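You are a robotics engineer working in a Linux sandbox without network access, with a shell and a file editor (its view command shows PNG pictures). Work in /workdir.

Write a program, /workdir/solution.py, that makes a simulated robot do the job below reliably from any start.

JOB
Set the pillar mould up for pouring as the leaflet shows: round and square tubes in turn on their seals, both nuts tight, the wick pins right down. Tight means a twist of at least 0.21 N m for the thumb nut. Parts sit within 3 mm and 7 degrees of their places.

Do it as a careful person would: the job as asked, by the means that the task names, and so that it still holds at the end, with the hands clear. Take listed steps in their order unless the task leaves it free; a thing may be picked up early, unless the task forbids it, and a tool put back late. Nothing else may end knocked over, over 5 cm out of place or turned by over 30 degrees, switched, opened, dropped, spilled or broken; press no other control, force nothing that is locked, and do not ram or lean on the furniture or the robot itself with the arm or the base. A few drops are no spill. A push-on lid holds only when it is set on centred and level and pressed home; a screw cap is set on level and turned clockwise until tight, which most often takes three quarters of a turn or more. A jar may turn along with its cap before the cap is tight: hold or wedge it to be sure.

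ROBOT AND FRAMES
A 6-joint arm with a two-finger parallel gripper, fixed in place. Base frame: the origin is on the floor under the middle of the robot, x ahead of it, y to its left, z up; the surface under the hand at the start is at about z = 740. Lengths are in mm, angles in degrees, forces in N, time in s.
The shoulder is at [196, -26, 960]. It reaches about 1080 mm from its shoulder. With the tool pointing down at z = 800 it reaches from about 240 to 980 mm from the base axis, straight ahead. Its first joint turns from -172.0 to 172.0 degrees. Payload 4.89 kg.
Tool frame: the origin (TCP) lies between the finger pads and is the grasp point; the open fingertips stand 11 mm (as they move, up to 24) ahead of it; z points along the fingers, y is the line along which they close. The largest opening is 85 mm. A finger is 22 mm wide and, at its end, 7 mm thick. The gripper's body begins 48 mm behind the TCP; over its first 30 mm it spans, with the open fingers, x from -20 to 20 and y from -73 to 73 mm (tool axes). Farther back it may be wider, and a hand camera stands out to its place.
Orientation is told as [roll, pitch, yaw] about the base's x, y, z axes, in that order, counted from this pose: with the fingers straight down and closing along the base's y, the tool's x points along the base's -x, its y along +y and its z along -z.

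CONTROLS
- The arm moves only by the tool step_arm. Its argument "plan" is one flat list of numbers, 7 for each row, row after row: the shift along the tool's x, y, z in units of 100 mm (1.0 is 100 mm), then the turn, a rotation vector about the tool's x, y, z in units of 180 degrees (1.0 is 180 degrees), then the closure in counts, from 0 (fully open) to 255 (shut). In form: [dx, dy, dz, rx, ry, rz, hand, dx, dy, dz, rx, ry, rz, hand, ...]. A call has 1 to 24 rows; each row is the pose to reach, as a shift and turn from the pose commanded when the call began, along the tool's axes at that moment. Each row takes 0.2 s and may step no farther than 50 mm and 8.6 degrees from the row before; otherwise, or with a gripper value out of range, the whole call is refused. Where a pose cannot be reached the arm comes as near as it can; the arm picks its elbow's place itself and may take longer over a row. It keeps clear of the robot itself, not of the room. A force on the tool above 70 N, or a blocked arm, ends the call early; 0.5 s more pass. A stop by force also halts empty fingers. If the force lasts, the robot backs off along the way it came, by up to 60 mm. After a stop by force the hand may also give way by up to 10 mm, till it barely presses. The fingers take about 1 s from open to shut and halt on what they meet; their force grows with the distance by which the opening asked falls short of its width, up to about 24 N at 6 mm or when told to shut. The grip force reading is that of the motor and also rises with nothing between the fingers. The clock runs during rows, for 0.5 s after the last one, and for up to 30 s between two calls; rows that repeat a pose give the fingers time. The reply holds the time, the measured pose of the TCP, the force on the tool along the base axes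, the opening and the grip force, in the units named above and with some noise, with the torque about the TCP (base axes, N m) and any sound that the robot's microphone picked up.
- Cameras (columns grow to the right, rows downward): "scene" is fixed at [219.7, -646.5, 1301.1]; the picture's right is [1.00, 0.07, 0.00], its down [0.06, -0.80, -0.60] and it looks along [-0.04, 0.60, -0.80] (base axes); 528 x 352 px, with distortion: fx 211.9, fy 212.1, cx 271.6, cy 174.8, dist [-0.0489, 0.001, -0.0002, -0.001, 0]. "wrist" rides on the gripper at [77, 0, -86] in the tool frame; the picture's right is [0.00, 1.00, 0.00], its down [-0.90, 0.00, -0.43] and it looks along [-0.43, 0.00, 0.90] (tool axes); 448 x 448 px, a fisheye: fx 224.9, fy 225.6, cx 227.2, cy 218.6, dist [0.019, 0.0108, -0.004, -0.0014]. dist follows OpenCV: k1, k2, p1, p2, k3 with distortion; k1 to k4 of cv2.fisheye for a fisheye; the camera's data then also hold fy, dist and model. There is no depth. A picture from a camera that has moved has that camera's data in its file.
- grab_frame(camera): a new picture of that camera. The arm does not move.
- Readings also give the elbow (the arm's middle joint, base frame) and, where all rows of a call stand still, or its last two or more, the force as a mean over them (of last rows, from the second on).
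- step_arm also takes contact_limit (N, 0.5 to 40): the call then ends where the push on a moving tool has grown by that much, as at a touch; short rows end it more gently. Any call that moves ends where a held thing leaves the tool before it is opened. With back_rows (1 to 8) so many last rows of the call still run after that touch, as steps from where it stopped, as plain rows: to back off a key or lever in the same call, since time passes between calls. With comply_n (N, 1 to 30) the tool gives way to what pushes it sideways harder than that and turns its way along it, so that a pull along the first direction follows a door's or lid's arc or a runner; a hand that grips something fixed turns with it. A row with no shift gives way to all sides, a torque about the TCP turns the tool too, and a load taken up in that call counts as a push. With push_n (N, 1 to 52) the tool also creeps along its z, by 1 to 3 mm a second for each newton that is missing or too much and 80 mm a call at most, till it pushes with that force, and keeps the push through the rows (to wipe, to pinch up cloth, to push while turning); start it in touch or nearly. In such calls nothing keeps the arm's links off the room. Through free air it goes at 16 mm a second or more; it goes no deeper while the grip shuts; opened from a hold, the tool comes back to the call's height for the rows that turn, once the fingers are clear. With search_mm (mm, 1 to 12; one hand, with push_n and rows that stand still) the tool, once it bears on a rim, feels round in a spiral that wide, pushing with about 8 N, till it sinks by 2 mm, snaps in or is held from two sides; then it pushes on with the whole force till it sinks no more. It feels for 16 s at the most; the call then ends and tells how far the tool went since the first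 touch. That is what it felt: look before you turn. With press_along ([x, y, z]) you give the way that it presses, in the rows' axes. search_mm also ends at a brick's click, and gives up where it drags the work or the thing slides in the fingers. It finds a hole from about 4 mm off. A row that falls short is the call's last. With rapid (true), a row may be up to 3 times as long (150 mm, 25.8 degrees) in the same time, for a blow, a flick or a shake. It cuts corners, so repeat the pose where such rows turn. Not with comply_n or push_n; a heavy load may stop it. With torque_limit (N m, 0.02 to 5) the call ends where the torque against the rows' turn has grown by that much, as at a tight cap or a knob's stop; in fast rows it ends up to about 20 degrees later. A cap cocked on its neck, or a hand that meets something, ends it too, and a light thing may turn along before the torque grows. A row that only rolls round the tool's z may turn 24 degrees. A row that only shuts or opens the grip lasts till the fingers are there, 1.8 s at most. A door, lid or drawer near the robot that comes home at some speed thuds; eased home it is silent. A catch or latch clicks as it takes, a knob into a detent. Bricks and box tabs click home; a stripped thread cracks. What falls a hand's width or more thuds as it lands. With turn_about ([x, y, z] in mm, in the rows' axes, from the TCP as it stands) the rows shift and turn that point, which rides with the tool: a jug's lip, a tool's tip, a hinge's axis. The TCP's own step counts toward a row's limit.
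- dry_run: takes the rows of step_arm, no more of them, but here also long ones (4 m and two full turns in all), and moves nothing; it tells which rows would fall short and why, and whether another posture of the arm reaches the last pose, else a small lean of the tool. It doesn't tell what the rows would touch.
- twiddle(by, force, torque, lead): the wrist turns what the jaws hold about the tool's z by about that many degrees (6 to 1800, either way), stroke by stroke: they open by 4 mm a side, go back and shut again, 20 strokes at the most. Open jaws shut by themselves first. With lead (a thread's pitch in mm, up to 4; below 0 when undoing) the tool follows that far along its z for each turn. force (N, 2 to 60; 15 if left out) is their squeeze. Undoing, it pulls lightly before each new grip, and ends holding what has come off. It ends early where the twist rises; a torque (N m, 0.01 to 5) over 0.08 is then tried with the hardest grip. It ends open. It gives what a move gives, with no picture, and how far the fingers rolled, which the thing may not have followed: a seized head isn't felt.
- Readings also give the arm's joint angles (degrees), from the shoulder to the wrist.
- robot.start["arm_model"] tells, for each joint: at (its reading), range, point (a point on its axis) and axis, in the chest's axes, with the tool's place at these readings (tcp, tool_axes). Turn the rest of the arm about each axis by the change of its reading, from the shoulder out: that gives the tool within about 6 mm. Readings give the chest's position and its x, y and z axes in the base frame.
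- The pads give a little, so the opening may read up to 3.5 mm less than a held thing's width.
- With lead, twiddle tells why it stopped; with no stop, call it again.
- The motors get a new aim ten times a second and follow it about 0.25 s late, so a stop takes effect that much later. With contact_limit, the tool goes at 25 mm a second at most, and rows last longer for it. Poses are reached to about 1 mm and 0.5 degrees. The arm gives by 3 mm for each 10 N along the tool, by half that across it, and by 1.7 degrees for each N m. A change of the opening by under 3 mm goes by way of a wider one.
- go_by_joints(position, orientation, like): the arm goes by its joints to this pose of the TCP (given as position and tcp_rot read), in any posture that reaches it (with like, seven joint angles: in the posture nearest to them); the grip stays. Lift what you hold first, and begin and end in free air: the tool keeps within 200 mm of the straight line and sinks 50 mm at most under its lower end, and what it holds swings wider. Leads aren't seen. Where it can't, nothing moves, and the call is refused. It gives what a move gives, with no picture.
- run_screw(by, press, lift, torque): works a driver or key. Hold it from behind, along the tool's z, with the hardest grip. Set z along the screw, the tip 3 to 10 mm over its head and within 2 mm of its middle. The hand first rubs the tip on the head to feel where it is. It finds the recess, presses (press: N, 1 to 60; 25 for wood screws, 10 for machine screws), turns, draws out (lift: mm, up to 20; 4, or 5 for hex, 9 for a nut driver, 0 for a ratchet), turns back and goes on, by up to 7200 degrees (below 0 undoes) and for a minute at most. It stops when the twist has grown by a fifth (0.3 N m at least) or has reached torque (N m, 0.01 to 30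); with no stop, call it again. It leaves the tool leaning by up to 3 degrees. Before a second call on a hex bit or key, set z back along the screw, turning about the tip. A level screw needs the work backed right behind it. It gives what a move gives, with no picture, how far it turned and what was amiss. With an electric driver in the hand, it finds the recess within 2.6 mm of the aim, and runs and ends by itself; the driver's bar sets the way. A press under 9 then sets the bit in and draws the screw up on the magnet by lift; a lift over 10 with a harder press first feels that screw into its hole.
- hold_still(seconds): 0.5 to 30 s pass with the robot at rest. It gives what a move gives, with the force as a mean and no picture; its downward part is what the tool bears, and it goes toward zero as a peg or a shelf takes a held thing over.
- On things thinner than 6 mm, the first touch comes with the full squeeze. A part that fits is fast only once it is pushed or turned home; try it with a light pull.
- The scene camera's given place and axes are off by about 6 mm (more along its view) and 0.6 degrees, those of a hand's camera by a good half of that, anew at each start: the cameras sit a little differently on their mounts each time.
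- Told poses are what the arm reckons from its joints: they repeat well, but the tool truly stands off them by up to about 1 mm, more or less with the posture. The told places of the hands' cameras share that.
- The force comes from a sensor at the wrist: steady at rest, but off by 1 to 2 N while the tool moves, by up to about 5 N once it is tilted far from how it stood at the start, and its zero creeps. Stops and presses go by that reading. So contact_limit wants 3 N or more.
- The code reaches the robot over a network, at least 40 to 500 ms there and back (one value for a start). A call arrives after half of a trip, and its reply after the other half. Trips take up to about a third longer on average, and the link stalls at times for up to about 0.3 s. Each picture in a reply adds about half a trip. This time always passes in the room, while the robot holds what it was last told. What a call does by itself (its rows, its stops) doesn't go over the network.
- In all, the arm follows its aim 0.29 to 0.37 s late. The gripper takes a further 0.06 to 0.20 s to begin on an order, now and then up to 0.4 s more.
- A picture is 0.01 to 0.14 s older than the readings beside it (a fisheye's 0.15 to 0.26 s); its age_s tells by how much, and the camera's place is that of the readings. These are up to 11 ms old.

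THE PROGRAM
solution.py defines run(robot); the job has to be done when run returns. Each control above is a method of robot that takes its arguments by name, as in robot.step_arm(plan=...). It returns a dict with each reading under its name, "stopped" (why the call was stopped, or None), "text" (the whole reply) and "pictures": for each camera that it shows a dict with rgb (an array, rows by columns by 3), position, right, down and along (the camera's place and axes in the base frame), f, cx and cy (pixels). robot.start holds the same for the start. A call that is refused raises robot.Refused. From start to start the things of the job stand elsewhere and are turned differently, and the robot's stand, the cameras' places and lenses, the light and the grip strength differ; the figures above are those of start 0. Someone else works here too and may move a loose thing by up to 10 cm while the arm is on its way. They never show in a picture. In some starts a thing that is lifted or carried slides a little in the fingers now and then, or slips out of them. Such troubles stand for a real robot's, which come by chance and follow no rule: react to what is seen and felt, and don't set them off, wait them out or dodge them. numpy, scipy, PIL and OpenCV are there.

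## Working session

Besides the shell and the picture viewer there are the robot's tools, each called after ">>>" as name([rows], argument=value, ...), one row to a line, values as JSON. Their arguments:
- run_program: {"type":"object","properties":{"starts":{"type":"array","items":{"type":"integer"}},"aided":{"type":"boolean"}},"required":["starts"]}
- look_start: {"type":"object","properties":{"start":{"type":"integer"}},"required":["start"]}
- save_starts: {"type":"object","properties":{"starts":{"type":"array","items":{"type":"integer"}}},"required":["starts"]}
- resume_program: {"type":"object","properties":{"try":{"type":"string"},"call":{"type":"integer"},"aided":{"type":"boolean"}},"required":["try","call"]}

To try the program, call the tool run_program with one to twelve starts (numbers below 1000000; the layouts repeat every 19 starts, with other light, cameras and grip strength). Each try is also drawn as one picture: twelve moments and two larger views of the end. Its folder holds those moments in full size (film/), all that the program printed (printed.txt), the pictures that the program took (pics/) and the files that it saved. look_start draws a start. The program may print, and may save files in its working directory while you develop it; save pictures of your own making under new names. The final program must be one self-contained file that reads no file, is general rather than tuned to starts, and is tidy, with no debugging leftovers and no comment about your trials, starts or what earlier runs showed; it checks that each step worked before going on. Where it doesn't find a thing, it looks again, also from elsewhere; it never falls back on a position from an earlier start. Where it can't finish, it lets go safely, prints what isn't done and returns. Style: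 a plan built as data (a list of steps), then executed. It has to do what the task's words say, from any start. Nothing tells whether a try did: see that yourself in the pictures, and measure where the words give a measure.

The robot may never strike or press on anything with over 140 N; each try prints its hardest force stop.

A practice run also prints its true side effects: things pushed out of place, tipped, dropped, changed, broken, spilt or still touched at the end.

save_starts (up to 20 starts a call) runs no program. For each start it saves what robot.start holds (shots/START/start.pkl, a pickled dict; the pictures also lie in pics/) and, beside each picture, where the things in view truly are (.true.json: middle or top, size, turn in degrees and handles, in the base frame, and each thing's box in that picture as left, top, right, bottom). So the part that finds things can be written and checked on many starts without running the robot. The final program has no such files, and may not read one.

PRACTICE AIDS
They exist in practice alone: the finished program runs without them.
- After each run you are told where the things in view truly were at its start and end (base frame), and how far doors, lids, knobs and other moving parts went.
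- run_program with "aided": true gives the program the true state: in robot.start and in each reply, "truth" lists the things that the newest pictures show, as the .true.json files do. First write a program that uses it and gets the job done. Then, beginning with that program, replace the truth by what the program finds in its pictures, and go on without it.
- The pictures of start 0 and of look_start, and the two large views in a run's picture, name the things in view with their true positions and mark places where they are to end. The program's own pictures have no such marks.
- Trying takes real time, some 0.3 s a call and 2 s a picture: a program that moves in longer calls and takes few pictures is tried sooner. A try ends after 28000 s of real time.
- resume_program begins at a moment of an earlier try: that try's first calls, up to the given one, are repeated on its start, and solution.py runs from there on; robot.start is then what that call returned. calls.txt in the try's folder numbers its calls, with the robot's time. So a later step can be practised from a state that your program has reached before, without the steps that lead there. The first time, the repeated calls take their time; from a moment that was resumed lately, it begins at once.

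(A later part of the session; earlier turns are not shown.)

```bash
cd /workdir && cat dev/build.py && cat src/j_job.py
```

```text
"""build.py final | [steps=EXPR] [resume=RUN:STEP] [view=RUN:I] [extra=FILE] [tries=N]"""
import sys,glob,pickle,base64
o=dict(a.split('=',1) for a in sys.argv[1:] if '=' in a)
s=''.join(open(f).read() for f in sorted(glob.glob('/workdir/src/[a-y]_*.py')))
def recs(f):
    f=open(f,'rb')
    while True:
        try: yield pickle.load(f)
        except EOFError: return
if 'final' not in sys.argv:
    R=None; steps=o.get('steps','range(99)')
    if 'resume' in o:
        run,k=o['resume'].split(':'); i,n,st=[r for r in recs(glob.glob(f'/workdir/runs/{run}*/states.pkl')[0]) if r[0]==int(k)][int(o.get('nth',0))]
        R=base64.b64encode(pickle.dumps(st)).decode(); print('resume at call',n); steps=o.get('steps',f'range({k},99)')
    if 'view' in o:
        run,k=o['view'].split(':'); r=list(recs(glob.glob(f'/workdir/runs/{run}*/views.pkl')[0]))[int(k)]
        R=base64.b64encode(pickle.dumps(r['state'])).decode(); print('resume at call',r['call'])
    s+=f'\n\nRESUME={R!r}\nSTEPS={steps}\n'+(f"TRIES={o['tries']}\n" if 'tries' in o else '')+open('/workdir/src/z_dev.py').read()
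    if 'extra' in o: s+=open(o['extra']).read()
compile(s,'solution.py','exec'); open('/workdir/solution.py','w').write(s); print(s.count('\n'),'lines')
# ---------------------------------------------------------------- the job

@dataclass(frozen=True)
class Seat:
    """A part's place on the mould base."""
    kind: Kind
    along: float
    height: float
    entry: float    # the height at which the part meets what guides it

    @property
    def pose(self):
        return shift(self.along, 0, self.height)

    @property
    def depth(self):
        return self.entry - self.height

    @property
    def slack(self):
        """How far short of its place the part may be let go; the pins are pressed down afterwards."""
        return 7 if self.kind is PIN else 1.8

    def __str__(self):
        return f"the {self.kind.name} {self.along:+.0f} mm from the middle"


class Bench:
    """The robot at the table, with what it knows of the things there."""

    def __init__(self, robot):
        self.robot = robot
        self.arm = Arm(robot)
        self.mount = inverse(self.arm.pose) @ camera_pose(robot.start["pictures"]["wrist"])
        self.base = None
        self.fitted = []        # the seats that are filled
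        self.loose = []
        self.held = None        # with its pose in the tool frame
        self.emptied = []       # where things were picked up
        self.aimed_at = None    # the seat that is being filled
        self.failed = []        # the tool's poses in grasps that came to nothing
        self.strayed = []       # things to look for, as they were last known

    @property
    def mould(self):
        return [Thing(BASE, self.base)] + [Thing(seat.kind, self.base @ seat.pose) for seat in self.fitted]

    @property
    def leaflet(self):
        return Thing(LEAFLET, self.base)

    @property
    def holding(self):
        return self.held is not None and self.arm.gap > self.held.kind.width / 2

    def in_hand(self):
        return [Thing(self.held.kind, self.arm.pose @ self.held.pose)] if self.held else []

    def obstacles(self, but=None, leaflet=True):
        loose = [thing for thing in self.loose if not (but and same_place(thing, but))]
        return np.vstack([thing.skin for thing in self.mould + loose + [self.leaflet] * leaflet])

    def look(self):
        picture = self.robot.grab_frame(camera="wrist")["pictures"]["wrist"]
        return View(picture, Thing(gripper(round(self.arm.gap)), self.arm.pose), self.mount)

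    def lift_clear(self):
        clear = aloft(self.arm.aim)
        if clear[2, 3] > self.arm.aim[2, 3] + 3:
            self.arm.move(clear, stride=35)
        self.arm.fix_aim()

    def travel(self, goal, opening=None):
        """Takes the empty hand to a pose at or above the travel height."""
        self.lift_clear()
        if opening is not None:
            self.arm.opening = opening
        self.arm.move(goal, stride=48, settle=True)

    def carry(self, goal):
        self.arm.trace(low_route(self.arm.aim, goal, self.held, self.obstacles(), self.base) + [goal])
        self.arm.fix_aim()

    def look_from(self, point, yaw, height, opening):
        self.travel(within_reach(hand_down(*point[:2], yaw, height)), opening)
        return self.look()

    def look_round(self, point):
        return [self.look_from(point, bearing(point) + yaw, 190, 0) for yaw in (-90, 0, 90)]

    def find_base(self):
        """Looks round till the empty base is in full view."""
        hint = seal_cluster(self.robot.start["pictures"])
        hint = self.arm.aim[:3, 3] if hint is None else hint
        distance = np.clip(length(hint[:2]) + 100, 550, 720)
        for swing in (0, -30, 30, -60, 60, -90, 90):
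            point = place(turn(z=bearing(hint) + swing), [distance, 0, 0])
            for _ in range(2):
                view = self.look_from(point, bearing(point), 340, 0)
                fits = [fit_level(view, [Thing(BASE, pose)], 10, 4) for pose in spot(view, BASE, view.eye, 480, 3)]
                best = max(fits, key=lambda match: match.quality * match.seen, default=None)
                if not best or best.quality < 0.6:
                    break
                if best.quality * best.seen > 0.87:
                    return best.pose
                point = best.pose[:3, 3]
        raise Setback("the mould base is nowhere to be seen")

    def measure_base(self):
        """Finds the base and, from views all round it, its exact pose and the camera's mount."""
        base = self.find_base()
        if base[:2, 1] @ base[:2, 3] > 0:
            base = base @ turn(z=180)
        facing = bearing(-base[:3, 1])
        views = [self.look_from(place(base, [along, aside, 0]), facing, 175, 85)
                 for along, aside in ((-130, -20), (130, -20), (0, -100))]
        self.travel(hand_down(*base[:2, 3], facing - 90, 160))
        for yaw in (facing - 90, facing, facing + 90):
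            self.arm.move(hand_down(*base[:2, 3], yaw, 88), settle=True)
            views.append(self.look())
        base, mount = calibrate(views, base, self.mount)
        for view in views:
            view.remount(mount)
            match = fit_level(view, [Thing(BASE, base)], 3, 1)
            if match.quality < 0.6 or apart(match.pose, base) > 1.2:
                raise Setback("the views of the mould base disagree")
        self.base, self.mount = base, mount

    def still_there(self, thing, view, others):
        """True unless the view shows plainly that the thing has gone."""
        match = fit_level(view, [thing], 4, 4, others, metal=thing.lying)
        return match.quality > 0.5 or match.seen < 0.5 or angle_between(view.eye - thing.middle, UP) > 50

    def observe(self, view):
        """Brings the list of loose things up to date."""
        others = self.mould + self.in_hand()
        standing = [thing for thing in detect(view, LOOSE_KINDS, view.eye, view.eye[2] - TABLE, others)
                    if angle_between(view.eye - thing.middle, UP) < 50 and apart(thing.pose, self.base) < 520]
        things = [old for old in self.loose if old.fallen and
                  self.still_there(old, view, others + [new for new in standing if not same_place(old, new)])]
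        things += [new for new in standing if not any(same_place(new, thing) for thing in things)]
        things += [old for old in self.loose if old.kind is not PIN
                   and not any(same_place(old, thing) for thing in things)
                   and self.still_there(old, view, others + things)]
        for rack in [thing for thing in things if thing.kind is RACK]:
            for hole in RACK_HOLES:
                pin = Thing(PIN, rack.pose @ shift(hole, 0, 6.3))
                match = leaning_pin(view, pin.pose)
                plain = match.seen > 0.6 and angle_between(view.eye - pin.middle, UP) < 50
                plain = plain and view.shows(pin.middle[None], others)[0]
                if match.quality > 0.55 if plain else any(same_place(pin, old) for old in self.loose):
                    things.append(pin)
        self.loose = things

    def survey(self, wanted=None):
        """Looks over the table from high up, and then from lower down till a thing of the wanted kind is seen."""
        high = [(-200, -40, 0, 300), (0, 20, 0, 300), (230, -20, 0, 300), (230, -170, 90, 300)]
        low = [(along, aside, yaw, 200) for aside, yaw, way in ((-170, -90, -1), (0, 0, 1), (170, 0, -1))
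               for along in (-300, -100, 100, 300)[::way]]
        for index, (along, aside, yaw, height) in enumerate(high + low):
            if index >= len(high) and (wanted is None or self.known(wanted)):
                break
            point = place(self.base, [along, aside, 0])
            self.observe(self.look_from(point, bearing(point) + yaw, height, 0))

    def search(self, kind, point):
        """Looks from three sides for a thing that may lie any way up, and for whatever it has knocked over."""
        wanted = [kind]
        farther = place(self.base, lattice(range(-500, 501, 250), (-150, 130), [0]))
        for around in [point, *sorted(farther, key=lambda other: length(other - point))]:
            views = self.look_round(around)
            for thing in [thing for thing in self.loose if thing.kind not in (RACK, PIN)]:
                others = self.mould + [other for other in self.loose if other is not thing]
                if sum(self.still_there(thing, view, others) for view in views) < 2:
                    self.loose.remove(thing)
                    wanted.append(thing.kind)
            for kind in list(wanted):
                ledges = {seat.height + seat.kind.height for seat in self.fitted} | {NUT_STARTS[0].height}
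                thing = find_fallen(views, kind, around, self.mould + self.loose + [self.leaflet], ledges)
                if thing:
                    self.loose.append(thing)
                    wanted.remove(kind)
            if not wanted:
                break

    def find_mould_again(self):
        view = self.look_from(self.base[:3, 3], bearing(self.base[:3, 3]), 300, 0)
        fits = []
        for x, y, yaw in lattice(range(-100, 101, 50), range(-100, 101, 40), range(-45, 46, 9)):
            motion = motion_in(self.base, [x, y, 0, 0, 0, yaw])
            pieces = [Thing(thing.kind, motion @ thing.pose) for thing in self.mould]
            fits.append(fit([view], pieces, pieces[0].pose, (25, 20, 0, 0, 0, 5)))
        best = max(fits, key=lambda match: match.quality * match.seen)
        if best.quality < 0.5:
            raise Setback("the mould is nowhere to be seen")
        self.base = best.pose
        self.measure_mould()

    def measure_mould(self):
        self.track_mould(self.look_round(self.base[:3, 3]), 0)

    def track_mould(self, views, doubt):
        """Follows the mould if it has been nudged by more than the views leave in doubt."""
        match = fit(views, self.mould, self.base, (8, 8, 0, 0, 0, 2), self.in_hand() + self.loose)
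        if match.quality < 0.4:
            self.strayed.insert(0, self.mould[0])
            raise Setback("the mould is not where it was")
        here = self.arm.aim[:3, 3]
        if match.seen > 0.2 and length(place(match.pose @ inverse(self.base), here) - here) > doubt:
            self.base = match.pose

    def known(self, kind, near=None):
        return [thing for thing in self.loose if thing.kind is kind and (not near or same_place(thing, near))]

    def choose(self, kind, near=None):
        grasps = [best_grasp(thing, self.obstacles(but=thing), self.arm.aim, self.failed)
                  or best_grasp(thing, self.obstacles(but=thing, leaflet=False), self.arm.aim, self.failed)
                  for thing in self.known(kind, near)]
        return max(filter(None, grasps), default=None,
                   key=lambda grasp: grasp.merit - apart(grasp.thing.pose, self.base) / 50)

    def bring_to_hand(self, kind):
        """Looks for a thing of a kind and, if it is hemmed in, slides it into the open."""
        self.survey(kind)
        if not self.choose(kind) and not any(self.slide_out(thing) for thing in self.known(kind)):
            self.loose = [thing for thing in self.loose if thing.kind is not kind]
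            self.search(kind, self.base[:3, 3])

    def clear_away(self, thing):
        if self.choose(thing.kind, near=thing):
            self.pick(thing.kind, near=thing)
        elif not self.slide_out(thing):
            self.loose.remove(thing)
            self.strayed.append(thing)
        self.recover()

    def slide_out(self, thing):
        """Slides a thing to where it can be grasped. Tells whether there was a way."""
        obstacles = self.obstacles(but=thing, leaflet=False)
        holds = pinches(thing, obstacles)[:30]
        for spot in self.open_spots(thing.middle, self.obstacles(but=thing), 20):
            step = spot - thing.middle[:2]
            moved = Thing(thing.kind, shift(*step) @ thing.pose)
            pinch = next((hold for hold in holds if can_slide(hold, step, obstacles)), None)
            if pinch and best_grasp(moved, obstacles, pinch.pose):
                self.reach_for(pinch)
                self.strayed.append(moved)
                if pinch.opening:
                    self.arm.set_fingers(0)
                    self.arm.feel_to(shift(*step, 1) @ self.arm.aim, 5, 8)
                else:
                    self.arm.press_down(6, [shift(*part) @ self.arm.aim for part in np.linspace(0 * step, step, 21)])
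                self.recover()
                return True
        return False

    def reach_for(self, grasp):
        """Brings the open fingers down round a thing, which then no longer counts as lying about."""
        self.travel(aloft(grasp.pose), grasp.opening)
        free = self.arm.feel_to(shift(z=40) @ grasp.pose, 10, 7) and self.arm.feel_to(grasp.pose, 4, 7)
        if not free and self.arm.pose[2, 3] > grasp.pose[2, 3] + 2:
            self.failed.append(grasp.pose)
            raise Setback(f"the hand met something on its way to the {grasp.thing.kind.name}")
        self.loose = [other for other in self.loose if not same_place(other, grasp.thing)]

    def approach(self, kind, near=None):
        """Hovers over a thing of a kind, and gives a grasp that a fresh picture bears out."""
        grasp = self.choose(kind, near)
        for _ in range(6):
            if not grasp:
                self.bring_to_hand(kind)
                grasp = self.choose(kind)
            if not grasp:
                break
            self.travel(aloft(grasp.pose), grasp.opening)
            self.observe(self.look())
            planned, grasp = grasp, self.choose(kind, grasp.thing) or self.choose(kind)
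            if grasp and apart(grasp.thing.pose, planned.thing.pose) < 12:
                return grasp
        raise Setback(f"no {kind.name} is to be seen where the hand can take it")

    def confirm(self, thing):
< truncated lines 303-309 >
...quality > max(match.quality + 0.05, 0.7):
                self.loose.append(Thing(kind, flipped.pose))
                raise Setback(f"the {kind.name} lies the other way up")
        if match.quality > 0.45 and length(Thing(kind, match.pose).middle - thing.middle) < (7 if in_rack else 4):
            return match.pose
        if thing.fallen:
            self.strayed.append(thing)
            self.failed.append(self.arm.pose)
        else:
            self.observe(self.look_from(thing.middle, bearing(thing.middle), 230, 0))
        raise Setback(f"the {kind.name} is not between the fingers")

    def pick(self, kind, near=None):
        arm, grasp = self.arm, self.approach(kind, near)
        thing = grasp.thing
        self.reach_for(grasp)
        planned, seen = inverse(grasp.pose) @ thing.pose, inverse(arm.pose) @ self.confirm(thing)
        arm.set_fingers(0)
        if abs(arm.gap - kind.width) > 4:
            self.strayed.append(thing)
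            self.failed.append(grasp.pose)
            raise Setback(f"the fingers did not close on the {kind.name}")
        squeezed = turn(y=np.clip(rotation_vector(seen @ inverse(planned))[1], -1.5, 1.5)) @ planned
        squeezed[:3, 3] = seen[:3, 3] * [1, 0, 1]
        self.held = Thing(kind, squeezed)
        self.emptied.append(thing.middle[:2])

    def check_hold(self, view):
        """Measures how the held thing sits in the fingers, taking the simplest account that fits."""
        thing, = self.in_hand()
        pads = self.arm.pose @ shift(z=fingertip(thing.kind.width) - 8)
        accounts = [(0.3, 0.3, 0, 0, 0, 0), (0, 0.3, 14, 0, 0, 0), (7, 0, 12, 0, 14, 0)]
        fits = [fit([view], [thing], pads, spans, metal=True) for spans in accounts[:2 if thing.kind is PIN else 3]]
        best = max(match.quality for match in fits)
        if best < 0.45 or abs(self.arm.gap - thing.kind.width) > 4:
            raise Setback(f"the {thing.kind.name} is askew in the fingers")
        self.held.pose = inverse(self.arm.pose) @ next(match.pose for match in fits if match.quality > 0.7 * best)

    def let_go(self):
        self.strayed += self.in_hand()
        self.arm.set_fingers(self.held.kind.width + 8)
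        self.held = None
        self.arm.rise(32, stride=15, settle=True)

    def open_spots(self, near, obstacles, spacing):
        """Points between places where things have stood, so surely on the table; the roomy and near ones first."""
        corners = [*self.emptied, *place(self.base, lattice((-250, 170), (-130, 130), [0]))[:, :2]]
        spots = lattice(*[np.arange(middle - 500, middle + 500, spacing) for middle in self.base[:2, 3]])
        spots = spots[Delaunay(corners).find_simplex(spots) >= 0]
        room = np.array([length(obstacles[:, :2] - spot).min() for spot in spots])
        costs = length(spots - near[:2]) / 10 + length(spots - self.base[:2, 3]) / 10 - np.minimum(room, 80)
        return [spot for spot in spots[costs.argsort()] if spare_reach(hand_down(*spot, 0, 150)) > 10]

    def free_spot(self):
        """Where and how the held thing can be put on the table, as nearly upright as can be, and taken up again."""
        kind, obstacles, hand = self.held.kind, self.obstacles(), self.arm.aim
        spots = self.open_spots(hand[:3, 3], obstacles, 35)[:40]
        for tilt, spot in itertools.product((0, *kind.tumbles)[kind is PIN:], spots):
            facing = bearing(inverse(self.held.pose)[:3, 1]) - 90
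            things = [Thing(kind, on_table(*spot, yaw) @ kind.resting(tilt) @ turn(z=side - facing))
                      for yaw in range(0, 360, 20) for side in (0, 180)]
            options = [(thing.pose @ inverse(self.held.pose), thing) for thing in things]
            for pose, thing in sorted(options, key=lambda option: abs(wrist_roll(option[0]) - wrist_roll(hand))
                                      + 2 * angle_between(option[0][:3, 2], hand[:3, 2])):
                pose = off_table(pose, kind.width)
                if (angle_between(pose[:3, 2], -UP) < 61 and thing.distance(obstacles) > 12
                        and way_down(pose, round(kind.width + 8), obstacles) > 3):
                    again = best_grasp(levelled(thing), obstacles, pose)
                    if again and slant(again.pose, again.thing) < max(tilt - 50, 1):
                        return pose, thing
        raise Setback(f"there is no room to put the {kind.name} down")

    def set_down(self):
        pose, thing = self.free_spot()
        self.carry(shift(z=CARRY_HEIGHT) @ pose)
        self.arm.feel_to(shift(z=-3) @ pose, 3, 4)
        self.let_go()
        if not thing.lying and self.still_there(thing, self.look(), self.mould):
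            self.strayed.pop()
            self.loose.append(thing)

    def tool_at(self, seat, turned):
        """The tool's pose with the held part in its seat."""
        return self.base @ seat.pose @ turn(z=turned) @ inverse(self.held.pose)

    def way_round(self, seat):
        """How to turn the held part so that the hand has room; by choice the fingers close across the mould."""
        across = 90 - bearing(inverse(self.held.pose)[:3, 1])
        choices = []
        for aside in (0, 180, 90, 270) if seat.kind is PIN else (0, 180):
            pose = self.tool_at(seat, across + aside)
            room = clearance(shift(z=seat.slack) @ pose, round(seat.kind.width + 8), self.obstacles())
            if workable(pose, seat.depth + 10) and room > 0:
                turning = abs(wrist_roll(pose) - wrist_roll(self.arm.aim))
                choices.append((turning + 2 * (aside % 180) - 30 * min(room, 5), across + aside))
        if not choices:
            raise Setback(f"the hand has no room to fit {seat}")
        return min(choices)[1]

    def insert(self, seat):
        arm, turned = self.arm, self.way_round(seat)
        self.carry(shift(z=seat.depth + 14) @ self.tool_at(seat, turned))
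        view = self.look()
        self.check_hold(view)
        self.track_mould([view], 2.8)
        pads, gripped = shift(z=fingertip(seat.kind.width) - 8), self.held.pose
        for swing in (3, -3, 6, -6, 9, -9, 0) if seat.kind is PIN else (0, 0, 0):
            goal = self.tool_at(seat, turned)
            if self.push_home(seat, goal) or not self.holding:
                return self.let_go()
            arm.rise(goal[2, 3] + seat.depth + 8 - arm.aim[2, 3], stride=10, settle=True)
            arm.fix_aim()
            if seat.kind is PIN:
                self.held.pose = motion_in(pads, [0, 0, 0, 0, swing, 0]) @ gripped
            else:
                self.check_hold(self.look())
        raise Setback(f"{seat} will not go home")

    def push_home(self, seat, goal):
        """Lowers the held part into its seat, feeling round for the way in. Tells whether it went home."""
        arm = self.arm
        arm.move(shift(z=seat.depth + 8) @ goal)
        entered = arm.feel_to(shift(z=seat.depth - 5) @ goal, 1.5, 4 if seat.kind is PIN else 6)
        if entered:
            arm.feel_to(shift(z=-2) @ goal, 4 if seat.kind is PIN else 1.5, 6)
        for options in ({}, {"search_mm": 3}):
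            if self.holding and arm.pose[2, 3] > goal[2, 3] + seat.slack and (entered or seat.kind is not PIN):
                arm.press_down(10, **options)
        return arm.pose[2, 3] < goal[2, 3] + seat.slack

    def sits(self, seat, view):
        """Whether the view shows the part in its seat; a pin may still stand proud."""
        for proud in range(0, 21 if seat.kind is PIN else 1, 4):
            thing = Thing(seat.kind, self.base @ seat.pose @ shift(z=proud))
            match = fit_level(view, [thing], 4, 3, [other for other in self.mould if not same_place(other, thing)])
            if match.quality > 0.5 and apart(match.pose, thing.pose) < 4:
                return True
        return False

    def fell_into(self, seat):
        """Whether views from both sides show a part that got away to be home in its seat."""
        home = Thing(seat.kind, self.base @ seat.pose)
        height = max(seat.height + seat.kind.height + 55, TRAVEL_HEIGHT + 25)
        views = [self.look_from(home.middle, bearing(-self.base[:3, 1]) + yaw, height, 60) for yaw in (-90, 90)]
        found = Thing(seat.kind, fit(views, [home], shift(*home.middle), (3, 3, 6, 8, 8, 3), self.mould).pose)
        level = abs(found.middle[2] - home.middle[2]) < 1.8 and found.tilt < (3.5 if seat in SEAL_SEATS else 8)
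        return all(self.sits(seat, view) for view in views) and (level or seat.kind in (NUT, PIN))

    def in_the_way(self, seat):
        """The loose parts that lie in a seat or where the hand has to go to fill it."""
        home = Thing(seat.kind, self.base @ seat.pose)
        poses = [grasp_pose(home, yaw, 0) for yaw in (0, 180)]
        return [thing for thing in self.loose if (thing.fallen or thing.kind not in (RACK, PIN))
                and (home.distance(thing.skin) < 3
                     or max(clearance(pose, round(seat.kind.width + 8), thing.skin) for pose in poses) < 1)]

    def install(self, seat):
        self.aimed_at = seat
        for _ in range(3):
            if seat not in self.fitted and self.in_the_way(seat):
                self.clear_away(self.in_the_way(seat)[0])
        if seat in self.fitted:
            return
        if self.in_the_way(seat):
            raise Setback(f"something lies in the way of {seat}")
        self.pick(seat.kind)
        for _ in range(4):
            if slant(np.eye(4), self.held) > (42 if seat.kind is PIN else 15):
                self.recover()
                self.pick(seat.kind)
        self.insert(seat)
        if not self.sits(seat, self.look()):
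            raise Setback(f"{seat} is not to be seen in its seat")
        self.strayed.pop()
        self.fitted.append(seat)

    def straddle_nut(self, seat, roll):
        """Brings the open fingers down round a nut on its stud, with the last joint at an angle."""
        position = place(self.base @ seat.pose, [0, 0, NUT.tips + fingertip(NUT.width)])
        pose = posture(position, -UP)[0] @ turn(z=roll)
        self.travel(aloft(pose), NUT.width + 10)
        if not self.arm.feel_to(pose, 5, 7):
            raise Setback(f"the fingers met something on their way to {seat}")

    def run_down(self, started, home):
        """Spins a nut down its stud in long strokes, till it is at or near the bar."""
        arm, stroke = self.arm, 312
        self.straddle_nut(started, -stroke / 2)
        for count in range(6):
            if count:
                arm.roll(-stroke)
            arm.set_fingers(NUT.width - 2.8)
            free = arm.roll(stroke, sink=THREAD_PITCH * stroke / 360, torque_limit=0.13)
            arm.set_fingers(NUT.width + 9)
            if not free:
                break
        self.fitted[self.fitted.index(started)] = home

    def tighten(self, seat):
        """Turns a nut till the twist is well over what is asked; a weak grip settles for a smaller margin."""
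        for margin in (1.45, 1.4, 1.25, 1.15, 1.05):
            self.straddle_nut(seat, -60)
            if self.arm.screw(margin * NUT_TWIST, THREAD_PITCH):
                return
        raise Setback(f"{seat} does not get tight")

    def press_on(self, seat):
        """Pushes on a part's top with the shut fingers, and feels that it is right down."""
        top = place(self.base @ seat.pose, [0, 0, seat.kind.height + fingertip(0)])
        pose = posture(top, -UP)[0]
        self.travel(shift(z=22) @ pose, 0)
        self.arm.feel_to(shift(z=-3) @ pose, 2.5, 6)
        if self.arm.pose[2, 3] > top[2] + 1.5:
            self.arm.press_down(12)
        if abs(self.arm.pose[2, 3] - top[2] + 1.5) > 3:
            raise Setback(f"{seat} is not right down")

    def stand_clear(self):
        """Puts down what the hand holds, opens it and lifts it clear of everything."""
        if self.holding:
            self.set_down()
        self.strayed += self.in_hand()
        self.held = None
        if self.arm.gap > self.arm.opening + 1:
            self.arm.set_fingers(self.arm.gap + 10)
        self.lift_clear()

    def withdraw(self):
        self.stand_clear()
        self.travel(within_reach(shift(z=140) @ self.arm.aim), 85)

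    def recover(self):
        """Empties the hand, and finds whatever is not accounted for."""
        self.stand_clear()
        while self.strayed:
            thing, seat = self.strayed[0], self.aimed_at
            if thing.kind is BASE:
                self.find_mould_again()
            elif thing.kind is seat.kind and apart(thing.pose, self.base @ seat.pose) < 60 and self.fell_into(seat):
                self.fitted.append(seat)
            else:
                self.search(thing.kind, thing.middle)
            self.strayed.remove(thing)
        if self.aimed_at:
            self.measure_mould()


THREAD_PITCH = 1.25
NUT_TWIST = 0.21
LOOSE_KINDS = (ROUND_SEAL, SQUARE_SEAL, ROUND_TUBE, SQUARE_TUBE, BAR, NUT, RACK)
SEAL_SEATS = [Seat(kind, x, 14, 19) for kind, x in zip(itertools.cycle((ROUND_SEAL, SQUARE_SEAL)), POCKETS)]
TUBE_SEATS = [Seat(kind, x, 27, 35) for kind, x in zip(itertools.cycle((ROUND_TUBE, SQUARE_TUBE)), POCKETS)]
BAR_SEAT = Seat(BAR, 0, 92, 120)
NUT_STARTS = [Seat(NUT, x, 113, 120) for x in STUDS[::-1]]
NUT_SEATS = [Seat(NUT, x, 106, 120) for x in STUDS[::-1]]
PIN_SEATS = [Seat(PIN, x, 19, 106) for x in POCKETS]

PLAN = [
    ("find the mould base", Bench.measure_base),
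    ("find the parts", Bench.survey),
    *[("fit the seals", Bench.install, seat) for seat in SEAL_SEATS],
    *[("fit the tubes", Bench.install, seat) for seat in TUBE_SEATS],
    ("fit the clamp bar", Bench.install, BAR_SEAT),
    *[("put the nuts on", Bench.install, seat) for seat in NUT_STARTS],
    *[("run the nuts down", Bench.run_down, start, seat) for start, seat in zip(NUT_STARTS[::-1], NUT_SEATS[::-1])],
    *[("tighten the nuts", Bench.tighten, seat) for seat in NUT_SEATS * 2],
    *[("check that the nuts are down", Bench.press_on, seat) for seat in NUT_SEATS],
    ("check that the mould is in place", Bench.measure_mould),
    *[("fit the wick pins", Bench.install, seat) for seat in PIN_SEATS],
    *[("press the wick pins down", Bench.press_on, seat) for seat in PIN_SEATS[::-1]],
    ("take the hand away", Bench.withdraw),
]
TRIES = 7


def carry_out(bench, name, action, *arguments):
    """Tries a step, and again from a safe state after each setback. Tells whether it worked."""
    for tried in range(TRIES):
        try:
            if tried:
                bench.recover()
            action(bench, *arguments)
            return True
        except (Setback, bench.robot.Refused) as setback:
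            print(f"{name}: {setback}")
    return False


def run(robot):
    bench = Bench(robot)
    for index, step in enumerate(PLAN):
        if not carry_out(bench, *step):
            carry_out(bench, *PLAN[-1])
            print("Not done:", "; ".join(dict.fromkeys(name for name, *_ in PLAN[index:])))
            return
    print("The mould is set up.")
```

```bash
cd /workdir && cat src/a_geometry.py src/b_shapes.py src/c_vision.py
```

```text
"""Sets the pillar mould up for pouring: seals, tubes, clamp bar, thumb nuts and wick pins.

Lengths are in mm and angles in degrees. A pose is a 4 x 4 matrix in the robot's base frame.
"""
import itertools
from dataclasses import dataclass, field
from functools import cached_property, lru_cache

import cv2
import numpy as np
from scipy import ndimage
from scipy.optimize import least_squares
from scipy.spatial import ConvexHull, Delaunay
from scipy.spatial.transform import Rotation

TABLE = 740.0
UP = np.array([0.0, 0.0, 1.0])


# ---------------------------------------------------------------- geometry

def shift(x=0.0, y=0.0, z=0.0):
    pose = np.eye(4)
    pose[:3, 3] = x, y, z
    return pose


def turn(x=0.0, y=0.0, z=0.0):
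    pose = np.eye(4)
    pose[:3, :3] = cv2.Rodrigues(np.radians([x, y, z]))[0]
    return pose


def on_table(x, y, yaw=0.0, height=0.0):
    return shift(x, y, TABLE + height) @ turn(z=yaw)


def hand_down(x, y, yaw, height):
    """The tool's pose with the fingers straight down and the TCP at a height over the table."""
    return on_table(x, y, yaw, height) @ turn(y=180)


def place(pose, points):
    return np.asarray(points, float) @ pose[:3, :3].T + pose[:3, 3]


def inverse(pose):
    return np.linalg.inv(pose)


def length(vectors):
    return np.linalg.norm(vectors, axis=-1)


def unit(vectors):
    return vectors / np.maximum(length(vectors), 1e-9)[..., None]


def bearing(vector):
    return float(np.degrees(np.arctan2(vector[1], vector[0])))


def angle_between(a, b):
    return float(np.degrees(np.arccos(np.clip(unit(a) @ unit(b), -1, 1))))


def apart(a, b):
    """The level distance between two poses."""
    return float(length(a[:2, 3] - b[:2, 3]))


def lattice(*axes):
    return np.stack(np.meshgrid(*axes), -1).reshape(-1, len(axes))


def circle(radius, z, corners=32):
    angles = np.arange(corners) * 2 * np.pi / corners
    return np.c_[radius * np.cos(angles), radius * np.sin(angles), np.full(corners, float(z))]


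def oblong(x0, x1, y0, y1, z):
    return np.array([[x0, y0, z], [x1, y0, z], [x1, y1, z], [x0, y1, z]], float)


def square(half, z):
    return oblong(-half, half, -half, half, z)


def along_loop(loop, spacing):
    """Evenly spaced points on a closed polygon, and its direction at each."""
    sides = np.roll(loop, -1, axis=0) - loop
    ends = np.cumsum(length(sides))
    count = max(12, int(ends[-1] / spacing))
    way = (np.arange(count) + 0.5) * ends[-1] / count
    side = np.searchsorted(ends, way)
    directions = unit(sides[side])
    return loop[side] + sides[side] - directions * (ends[side] - way)[:, None], directions


class Solid:
    """The convex hull of some polygons."""

    def __init__(self, *loops):
        self.loops = loops
        self.corners = np.vstack(loops)
        planes = np.unique(np.round(ConvexHull(self.corners).equations, 5), axis=0)
        self.normals, self.offsets = planes[:, :3], planes[:, 3]

    def distance(self, points):
        """How far at least the points lie outside; below 0 inside."""
        return (points @ self.normals.T + self.offsets).max(axis=1)

    def entry(self, eye, points, margin):
        """The share of the way from the eye to each point at which the solid is met, or inf."""
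        start = self.normals @ eye + self.offsets - margin
        rate = (points - eye) @ self.normals.T
        rate[np.abs(rate) < 1e-9] = 1e-9
        enters = np.where(rate < 0, -start / rate, 0).max(axis=1)
        leaves = np.where(rate > 0, -start / rate, np.inf).min(axis=1)
        return np.where(enters < leaves, enters, np.inf)

    def outline(self, eye):
        """The corners that make up the silhouette, anticlockwise as seen from the eye."""
        rays = self.corners - eye
        ahead = unit(unit(rays).mean(axis=0))
        across = unit(np.cross(ahead, np.eye(3)[np.abs(ahead).argmin()]))
        flat = rays @ np.c_[across, np.cross(across, ahead)] / (rays @ ahead)[:, None]
        return self.corners[cv2.convexHull(np.float32(1000 * flat), returnPoints=False)[:, 0]]

    @cached_property
    def skin(self):
        """Points all over the sides and the top."""
        low, high = self.loops[0], self.loops[-1]
        shares = np.linspace(0, 1, 2 + int(length(high[0] - low[0]) / 10))
        loops = [low + share * (high - low) for share in shares] + [(high + high.mean(axis=0)) / 2]
        return np.vstack([self.corners] + [along_loop(loop, 7)[0] for loop in loops])


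def block(x0, x1, y0, y1, z0, z1):
    return Solid(oblong(x0, x1, y0, y1, z0), oblong(x0, x1, y0, y1, z1))


def rod(radius, z0, z1, x=0.0):
    return Solid(circle(radius, z0) + [x, 0, 0], circle(radius, z1) + [x, 0, 0])


# ---------------------------------------------------------------- the things and the hand

POCKETS = (-116.0, -58.0, 0.0, 58.0, 116.0)
STUDS = (-156.0, 156.0)
RACK_HOLES = (-90.0, -45.0, 0.0, 45.0, 90.0)


@dataclass(eq=False)
class Kind:
    """A shape, with its origin in the middle of its underside."""
    name: str
    shade: str              # what sets it off in a picture
    solids: list            # the pieces in that shade
    others: list = field(default_factory=list)
    openings: list = field(default_factory=list)    # rims that are darker inside than outside
    symmetry: float = 0.0   # the least turn that leaves it alike; 0 if it is round
    width: float = 0.0      # between the fingers
    tips: float = 0.0       # the height of the fingertips in a grasp
    tumbles: tuple = ()     # the tilts about its y axis at which it may lie after a fall

    @cached_property
    def skin(self):
        return np.vstack([solid.skin for solid in self.solids + self.others])

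    @cached_property
    def height(self):
        return self.skin[:, 2].max()

    def turns(self, step):
        """Turns about its axis that leave it alike."""
        return np.arange(0, 360, self.symmetry or step)

    def resting(self, tilt):
        """Its pose when it rests at a tilt on a level surface, with its main piece over the origin."""
        pose = turn(y=tilt) @ shift(z=-self.solids[0].corners[:, 2].mean())
        return shift(z=-place(pose, self.skin)[:, 2].min()) @ pose


def seal(name, shade, section):
    boss = Solid(section(18.3, 13), section(18.3, 18), section(16, 21))
    return Kind(name, shade, [block(-23, 23, -23, 23, 0, 13), boss], symmetry=90, width=46, tips=6,
                tumbles=(90, 180))


def tube(name, section, symmetry):
    return Kind(name, "metal", [Solid(section(21, 0), section(21, 65))], openings=[section(18.4, 65)],
                symmetry=symmetry, width=42, tips=43, tumbles=(90,))


def pocket_walls():
    spans = [(-143, -139.5), (139.5, 143)] + [(x + 23.5, x + 34.5) for x in POCKETS[:-1]]
    return ([block(x0, x1, -27, 27, 14, 18.3) for x0, x1 in spans]
            + [block(-143, 143, y0, y0 + 3.5, 14, 18.3) for y0 in (-27, 23.5)])


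BASE = Kind("mould base", "dark", pocket_walls(), symmetry=180,
            others=[block(-170, 170, -35, 35, 0, 13)] + [rod(3.8, 14, 120, x) for x in STUDS])
RACK = Kind("pin rack", "wood", [block(-110, 110, -12, 12, 6, 40), block(-110, 110, -24, 24, 0, 6)],
            symmetry=180)
ROUND_SEAL = seal("round seal", "red", circle)
SQUARE_SEAL = seal("square seal", "blue", square)
ROUND_TUBE = tube("round tube", circle, 0)
SQUARE_TUBE = tube("square tube", square, 90)
BAR = Kind("clamp bar", "green", [block(-168, 168, -10, 10, 0, 14)], symmetry=180, width=20, tips=2.5,
           openings=[circle(2.5, 12.3, 12) + [x, 0, 0] for x in POCKETS])
NUT = Kind("thumb nut", "brass", [rod(14.2, 4.5, 15), rod(9, 0, 4.5)], openings=[circle(4, 15, 16)],
           width=29.3, tips=4.5, tumbles=(90, 180))
PIN = Kind("wick pin", "black", [rod(6.7, 87, 104.3)], others=[rod(1.9, 0, 87)], width=14, tips=89.5,
           tumbles=(86, 55))
SHAFT = Kind("shaft of a wick pin", "metal", [rod(1.6, 6, 87)], others=PIN.solids)
LEAFLET = Kind("room left for the leaflet behind the mould", "dark",
               [block(-280, 180, -360, -215, 0, 70),
                Solid(oblong(-280, 180, -360, -215, 70), oblong(-280, 180, -360, -355, 265))])


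@dataclass(eq=False)
class Thing:
    kind: Kind
    pose: np.ndarray

    @property
    def middle(self):
        return place(self.pose, self.kind.solids[0].corners.mean(axis=0))

    @property
    def skin(self):
        return place(self.pose, self.kind.skin)

    @property
    def tilt(self):
        return angle_between(self.pose[:3, 2], UP)

    @property
    def lying(self):
        return 8 < self.tilt < 172

    @property
    def fallen(self):
        """Whether it is other than upright on the table or in the rack."""
        return self.tilt > 4 or self.pose[2, 3] > TABLE + 7

    @property
    def end_for_end(self):
        return Thing(self.kind, self.pose @ shift(z=self.kind.height) @ turn(y=180))

    def distance(self, points):
        """How far at least the nearest of the points lies outside; below 0 inside."""
        local = place(inverse(self.pose), points)
        return min(solid.distance(local).min() for solid in self.kind.solids + self.kind.others)


def fingertip(gap):
    """How far the fingertips stand ahead of the TCP."""
    return 24 - 57.15 * (0.9947 - np.sqrt(1 - (gap / 114.3 - 0.1028) ** 2))


@lru_cache(maxsize=None)
def gripper(gap):
    """The hand's shape in the tool frame: two fingers, two linkages, the body, the camera and a lug behind."""
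    tip, half = fingertip(gap), gap / 2
    finger = [oblong(-11, 11, half, half + 8, tip), oblong(-11, 11, half, half + 15, tip - 38)]
    linkage = [oblong(-11, 11, half + 6, half + 20, tip - 36), oblong(-14, 14, half + 6, half + 31, tip - 46),
               oblong(-20, 20, 10, 63 + gap / 8.5, -70), oblong(-20, 20, 10, 63 + gap / 8.5, -100)]
    sides = [Solid(*[loop * [1, side, 1] for loop in loops]) for loops in (finger, linkage) for side in (1, -1)]
    body = [block(-20, 20, -35, 35, -80, -48), Solid(circle(32, -78), circle(42, -115), circle(42, -240))]
    fittings = [block(40, 98, -22, 22, -125, -80), block(-57, -20, -17, 17, -115, -81)]
    return Kind("gripper", "dark", sides + body, others=fittings)


# ---------------------------------------------------------------- pictures

SHARP = 0.025   # the change of shade per pixel that counts as a full edge
SHADES = {
    "red": lambda r, g, b: r - g - np.abs(g - b),
    "blue": lambda r, g, b: 1.3 * (b - np.maximum(r, g)),
    "green": lambda r, g, b: 2 * (g - r - np.maximum(b - g, 0)),
    "brass": lambda r, g, b: np.minimum(r, g) - b + np.maximum(r - 1.15, 0),
    "wood": lambda r, g, b: 2 * np.minimum(r - g, g - b),
    "dark": lambda r, g, b: -(r + g + b) / 3,
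    "black": lambda r, g, b: np.minimum.reduce([r, g, b]) / 2 - 1.5 * np.maximum.reduce([r, g, b]),
    "metal": lambda r, g, b: -(r + g + b) / 3,
}


class View:
    """A picture of the fisheye camera on the hand. The mount is the camera's pose in the tool frame."""

    def __init__(self, picture, hand, mount):
        self.focal = np.array([picture["f"], picture["fy"]])
        self.centre = np.array([picture["cx"], picture["cy"]])
        self.lens = np.r_[np.array(picture["dist"])[3::-1], 1]
        self.hand = hand
        self.rgb = balanced(picture["rgb"])
        self.shades = {name: rule(*cv2.split(self.rgb)) for name, rule in SHADES.items()}
        self.remount(mount)

    def remount(self, mount):
        self.camera = self.hand.pose @ mount
        self.eye = self.camera[:3, 3]

    def project(self, points):
        rays = (points - self.eye) @ self.camera[:3, :3]
        aside = np.maximum(np.hypot(rays[..., 0], rays[..., 1]), 1e-9)
        angle = np.minimum(np.arctan2(aside, rays[..., 2]), 1.4)
        radius = angle * np.polyval(self.lens, angle ** 2)
        return rays[..., :2] * (radius / aside)[..., None] * self.focal + self.centre

    def within(self, pixels):
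        size = np.array(self.rgb.shape[1::-1])
        return ((pixels > 4) & (pixels < size - 5)).all(axis=-1) & (length((pixels - self.centre) / self.focal) < 1.08)

    @cached_property
    def clear_of_hand(self):
        mask = np.ones(self.rgb.shape[:2], np.float32)
        eye = place(inverse(self.hand.pose), self.eye)
        for solid in self.hand.kind.solids:
            skin = place(self.hand.pose, solid.skin[solid.skin[:, 2] > eye[2]])
            cv2.fillConvexPoly(mask, cv2.convexHull(np.int32(np.round(self.project(skin)))), 0)
        return cv2.erode(mask, np.ones((5, 5)))

    def shows(self, points, things=()):
        """Which of the points are in the picture and hidden neither by the hand nor by the things."""
        pixels = self.project(points)
        seen = self.within(pixels) & (sample(self.clear_of_hand, pixels[None])[0] > 0.5)
        for thing in things:
            local = place(inverse(thing.pose), np.vstack([self.eye, points]))
            for solid in thing.kind.solids + thing.kind.others:
                seen &= (1 - solid.entry(local[0], local[1:], 1.0)) * length(points - self.eye) < 4
        return seen


def camera_pose(picture):
    pose = shift(*picture["position"])
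    pose[:3, :3] = Rotation.from_matrix(np.c_[picture["right"], picture["down"], picture["along"]]).as_matrix()
    return pose


def balanced(rgb):
    """The picture scaled so that the table, its largest light and colourless part, reads 1."""
    rgb = np.float32(rgb)
    pixels = rgb[::4, ::4].reshape(-1, 3)
    light = pixels[pixels.min(axis=1) >= np.percentile(pixels.min(axis=1), 75)]
    return rgb / np.maximum(np.median(light, axis=0), 1)


def sample(image, pixels, method=cv2.INTER_LINEAR):
    return cv2.remap(image, np.float32(pixels), None, method, borderMode=cv2.BORDER_REPLICATE)


class Edges:
    """The edges that some things should show in a view among others; with None for these, hidden edges too."""

    def __init__(self, view, things, others=(), metal=False, steepest=90):
        self.view = view
        screens = None if others is None else [*things, *others]
        found = [edge for thing in things for edge in self.expected(thing, screens, metal)]
        points, directions, shades, self.total = zip(*found)
        self.total = sum(self.total)
        points, directions, shades = np.vstack(points), np.vstack(directions), np.concatenate(shades)
        keep = unit(view.eye - points)[:, 2] > np.cos(np.radians(steepest)) if steepest < 90 else slice(None)
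        self.points, self.shades = points[keep], shades[keep]
        self.pixels = view.project(self.points)
        self.normals = unit(view.project(self.points + 0.1 * directions[keep]) - self.pixels)[:, ::-1] * [-1, 1]

    def expected(self, thing, screens, metal):
        kind = thing.kind
        eye = place(inverse(thing.pose), self.view.eye)
        loops = [(loop, "dark", None) for loop in kind.openings if eye[2] > loop[0, 2]]
        if kind.shade != "metal" or metal:
            loops += [(solid.outline(eye), kind.shade, solid) for solid in kind.solids]
        yield np.empty((0, 3)), np.empty((0, 3)), np.empty(0, str), 1
        for loop, shade, own in loops:
            points, directions = along_loop(loop, 2 + np.ptp(loop[:, 0]) / 70)
            free = np.ones(len(points), bool)
            for solid in kind.solids:
                if own not in (None, solid):
                    free &= np.isinf(solid.entry(eye, points, 0.7))
            for solid in kind.others:
                free &= solid.entry(eye, points, 0.5) > 1
            points, directions = place(thing.pose, points[free]), directions[free] @ thing.pose[:3, :3].T
            seen = free[free]
            if screens and seen.any():
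                seen = self.view.shows(points, [other for other in screens if other is not thing])
            yield points[seen], directions[seen], np.full(int(np.sum(seen)), shade), len(points)

    def across(self, motion):
        """How far a motion of the things takes each edge across itself, in pixels."""
        return ((self.view.project(place(motion, self.points)) - self.pixels) * self.normals).sum(axis=1)


class Scan:
    """The edges that the pictures have, up to so many pixels from each expected one."""
    STEP = 0.25

    def __init__(self, expected, reach):
        self.offsets = np.arange(-reach, reach + self.STEP, self.STEP)
        slope = np.vstack([self.slope(edges) for edges in expected])
        crest = (slope == ndimage.maximum_filter1d(slope, 7, axis=1)) & (slope > 0.3 * SHARP)
        self.marks = crest * np.tanh(slope / SHARP)

    def slope(self, edges):
        spots = edges.pixels[:, None] + self.offsets[:, None] * edges.normals[:, None]
        slope = np.zeros(spots.shape[:2], np.float32)
        for shade in set(edges.shades):
            rows = edges.shades == shade
            values = sample(edges.view.shades[shade], spots[rows], cv2.INTER_CUBIC)
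            fall = -ndimage.gaussian_filter1d(values, 0.7 / self.STEP, axis=1, order=1) / self.STEP
            slope[rows] = np.abs(fall) if shade == "metal" else fall
        return slope

    def nearest(self, offsets, width):
        """The marked edge that best matches each offset, and how well it does, from 0 to 1."""
        match = self.marks * np.exp(-((self.offsets - offsets[:, None]) / width) ** 4)
        return self.offsets[match.argmax(axis=1)], match.max(axis=1)

    def support(self, offsets, width):
        """How well each row of offsets agrees with the marks."""
        spread = ndimage.maximum_filter1d(self.marks, 1 + 2 * int(width / 2 / self.STEP), axis=1)
        spread = ndimage.gaussian_filter1d(spread, width / 3 / self.STEP, axis=1)
        index = np.clip(np.rint((offsets - self.offsets[0]) / self.STEP), 0, len(self.offsets) - 1)
        return spread[np.arange(len(spread)), index.astype(int)].mean(axis=1)


@dataclass
class Fit:
    pose: np.ndarray
    quality: float = 0.0    # the share of the visible edges that the picture bears out
    seen: float = 0.0       # the share of the edges that is visible


def motion_in(frame, amounts):
    """Shifts along and turns about a frame's axes, as a motion in the base frame."""
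    return frame @ shift(*amounts[:3]) @ turn(*amounts[3:6]) @ inverse(frame)


def fit(views, things, frame, spans, others=(), metal=False):
    """Moves the things as one, within the spans along and about a frame's axes, till they match the views.

    Gives the first thing's pose."""
    spans = np.array(spans, float)
    free = np.eye(6)[spans > 0]
    spans = spans[spans > 0]
    amounts = np.zeros(len(spans))
    for search in (spans, spans / 4, 0 * spans):
        done = motion_in(frame, amounts @ free)
        moved = [Thing(thing.kind, done @ thing.pose) for thing in things]
        expected = [Edges(view, moved, others, metal) for view in views]
        if sum(len(edges.points) for edges in expected) < 8:
            return Fit(things[0].pose)
        nudges = [motion_in(frame, (amounts + step) @ free) @ inverse(done) for step in 0.1 * np.eye(len(spans))]
        rates = 10 * np.array([np.concatenate([edges.across(nudge) for edges in expected]) for nudge in nudges])
        reach = search * np.abs(rates).max(axis=1)
        scan = Scan(expected, min(np.ceil(length(reach)) + 4, 70))
        step = np.zeros(len(spans))
        if search.any():
            counts = np.clip(np.ceil(reach / 1.2), 1, int(6000 ** (1 / len(spans)) / 2)).astype(int)
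            grid = lattice(*[np.arange(-n, n + 1) / n for n in counts])
            support = scan.support(grid * search @ rates, max(1.6, (reach / counts).max()))
            step = grid[np.argmax(support - 0.02 * length(grid))] * search
        for width in (2.0, 1.3, 1.0):
            offsets, match = scan.nearest(step @ rates, width)
            stay = 0.5 / spans ** 2
            step = np.linalg.solve(rates * match @ rates.T + np.diag(stay), rates @ (match * offsets) - stay * amounts)
        amounts = amounts + step
    match = scan.nearest(step @ rates, 1.5)[1]
    seen = len(match) / sum(edges.total for edges in expected)
    return Fit(motion_in(frame, amounts @ free) @ things[0].pose, match.mean(), seen)


def fit_level(view, things, reach, twist, others=(), metal=False):
    """A fit for things that can only have slid and turned on what they stand on."""
    twist = twist if things[0].kind.symmetry or things[0].lying else 0
    return fit([view], things, shift(*things[0].middle), (reach, reach, 0, 0, 0, twist), others, metal)
```

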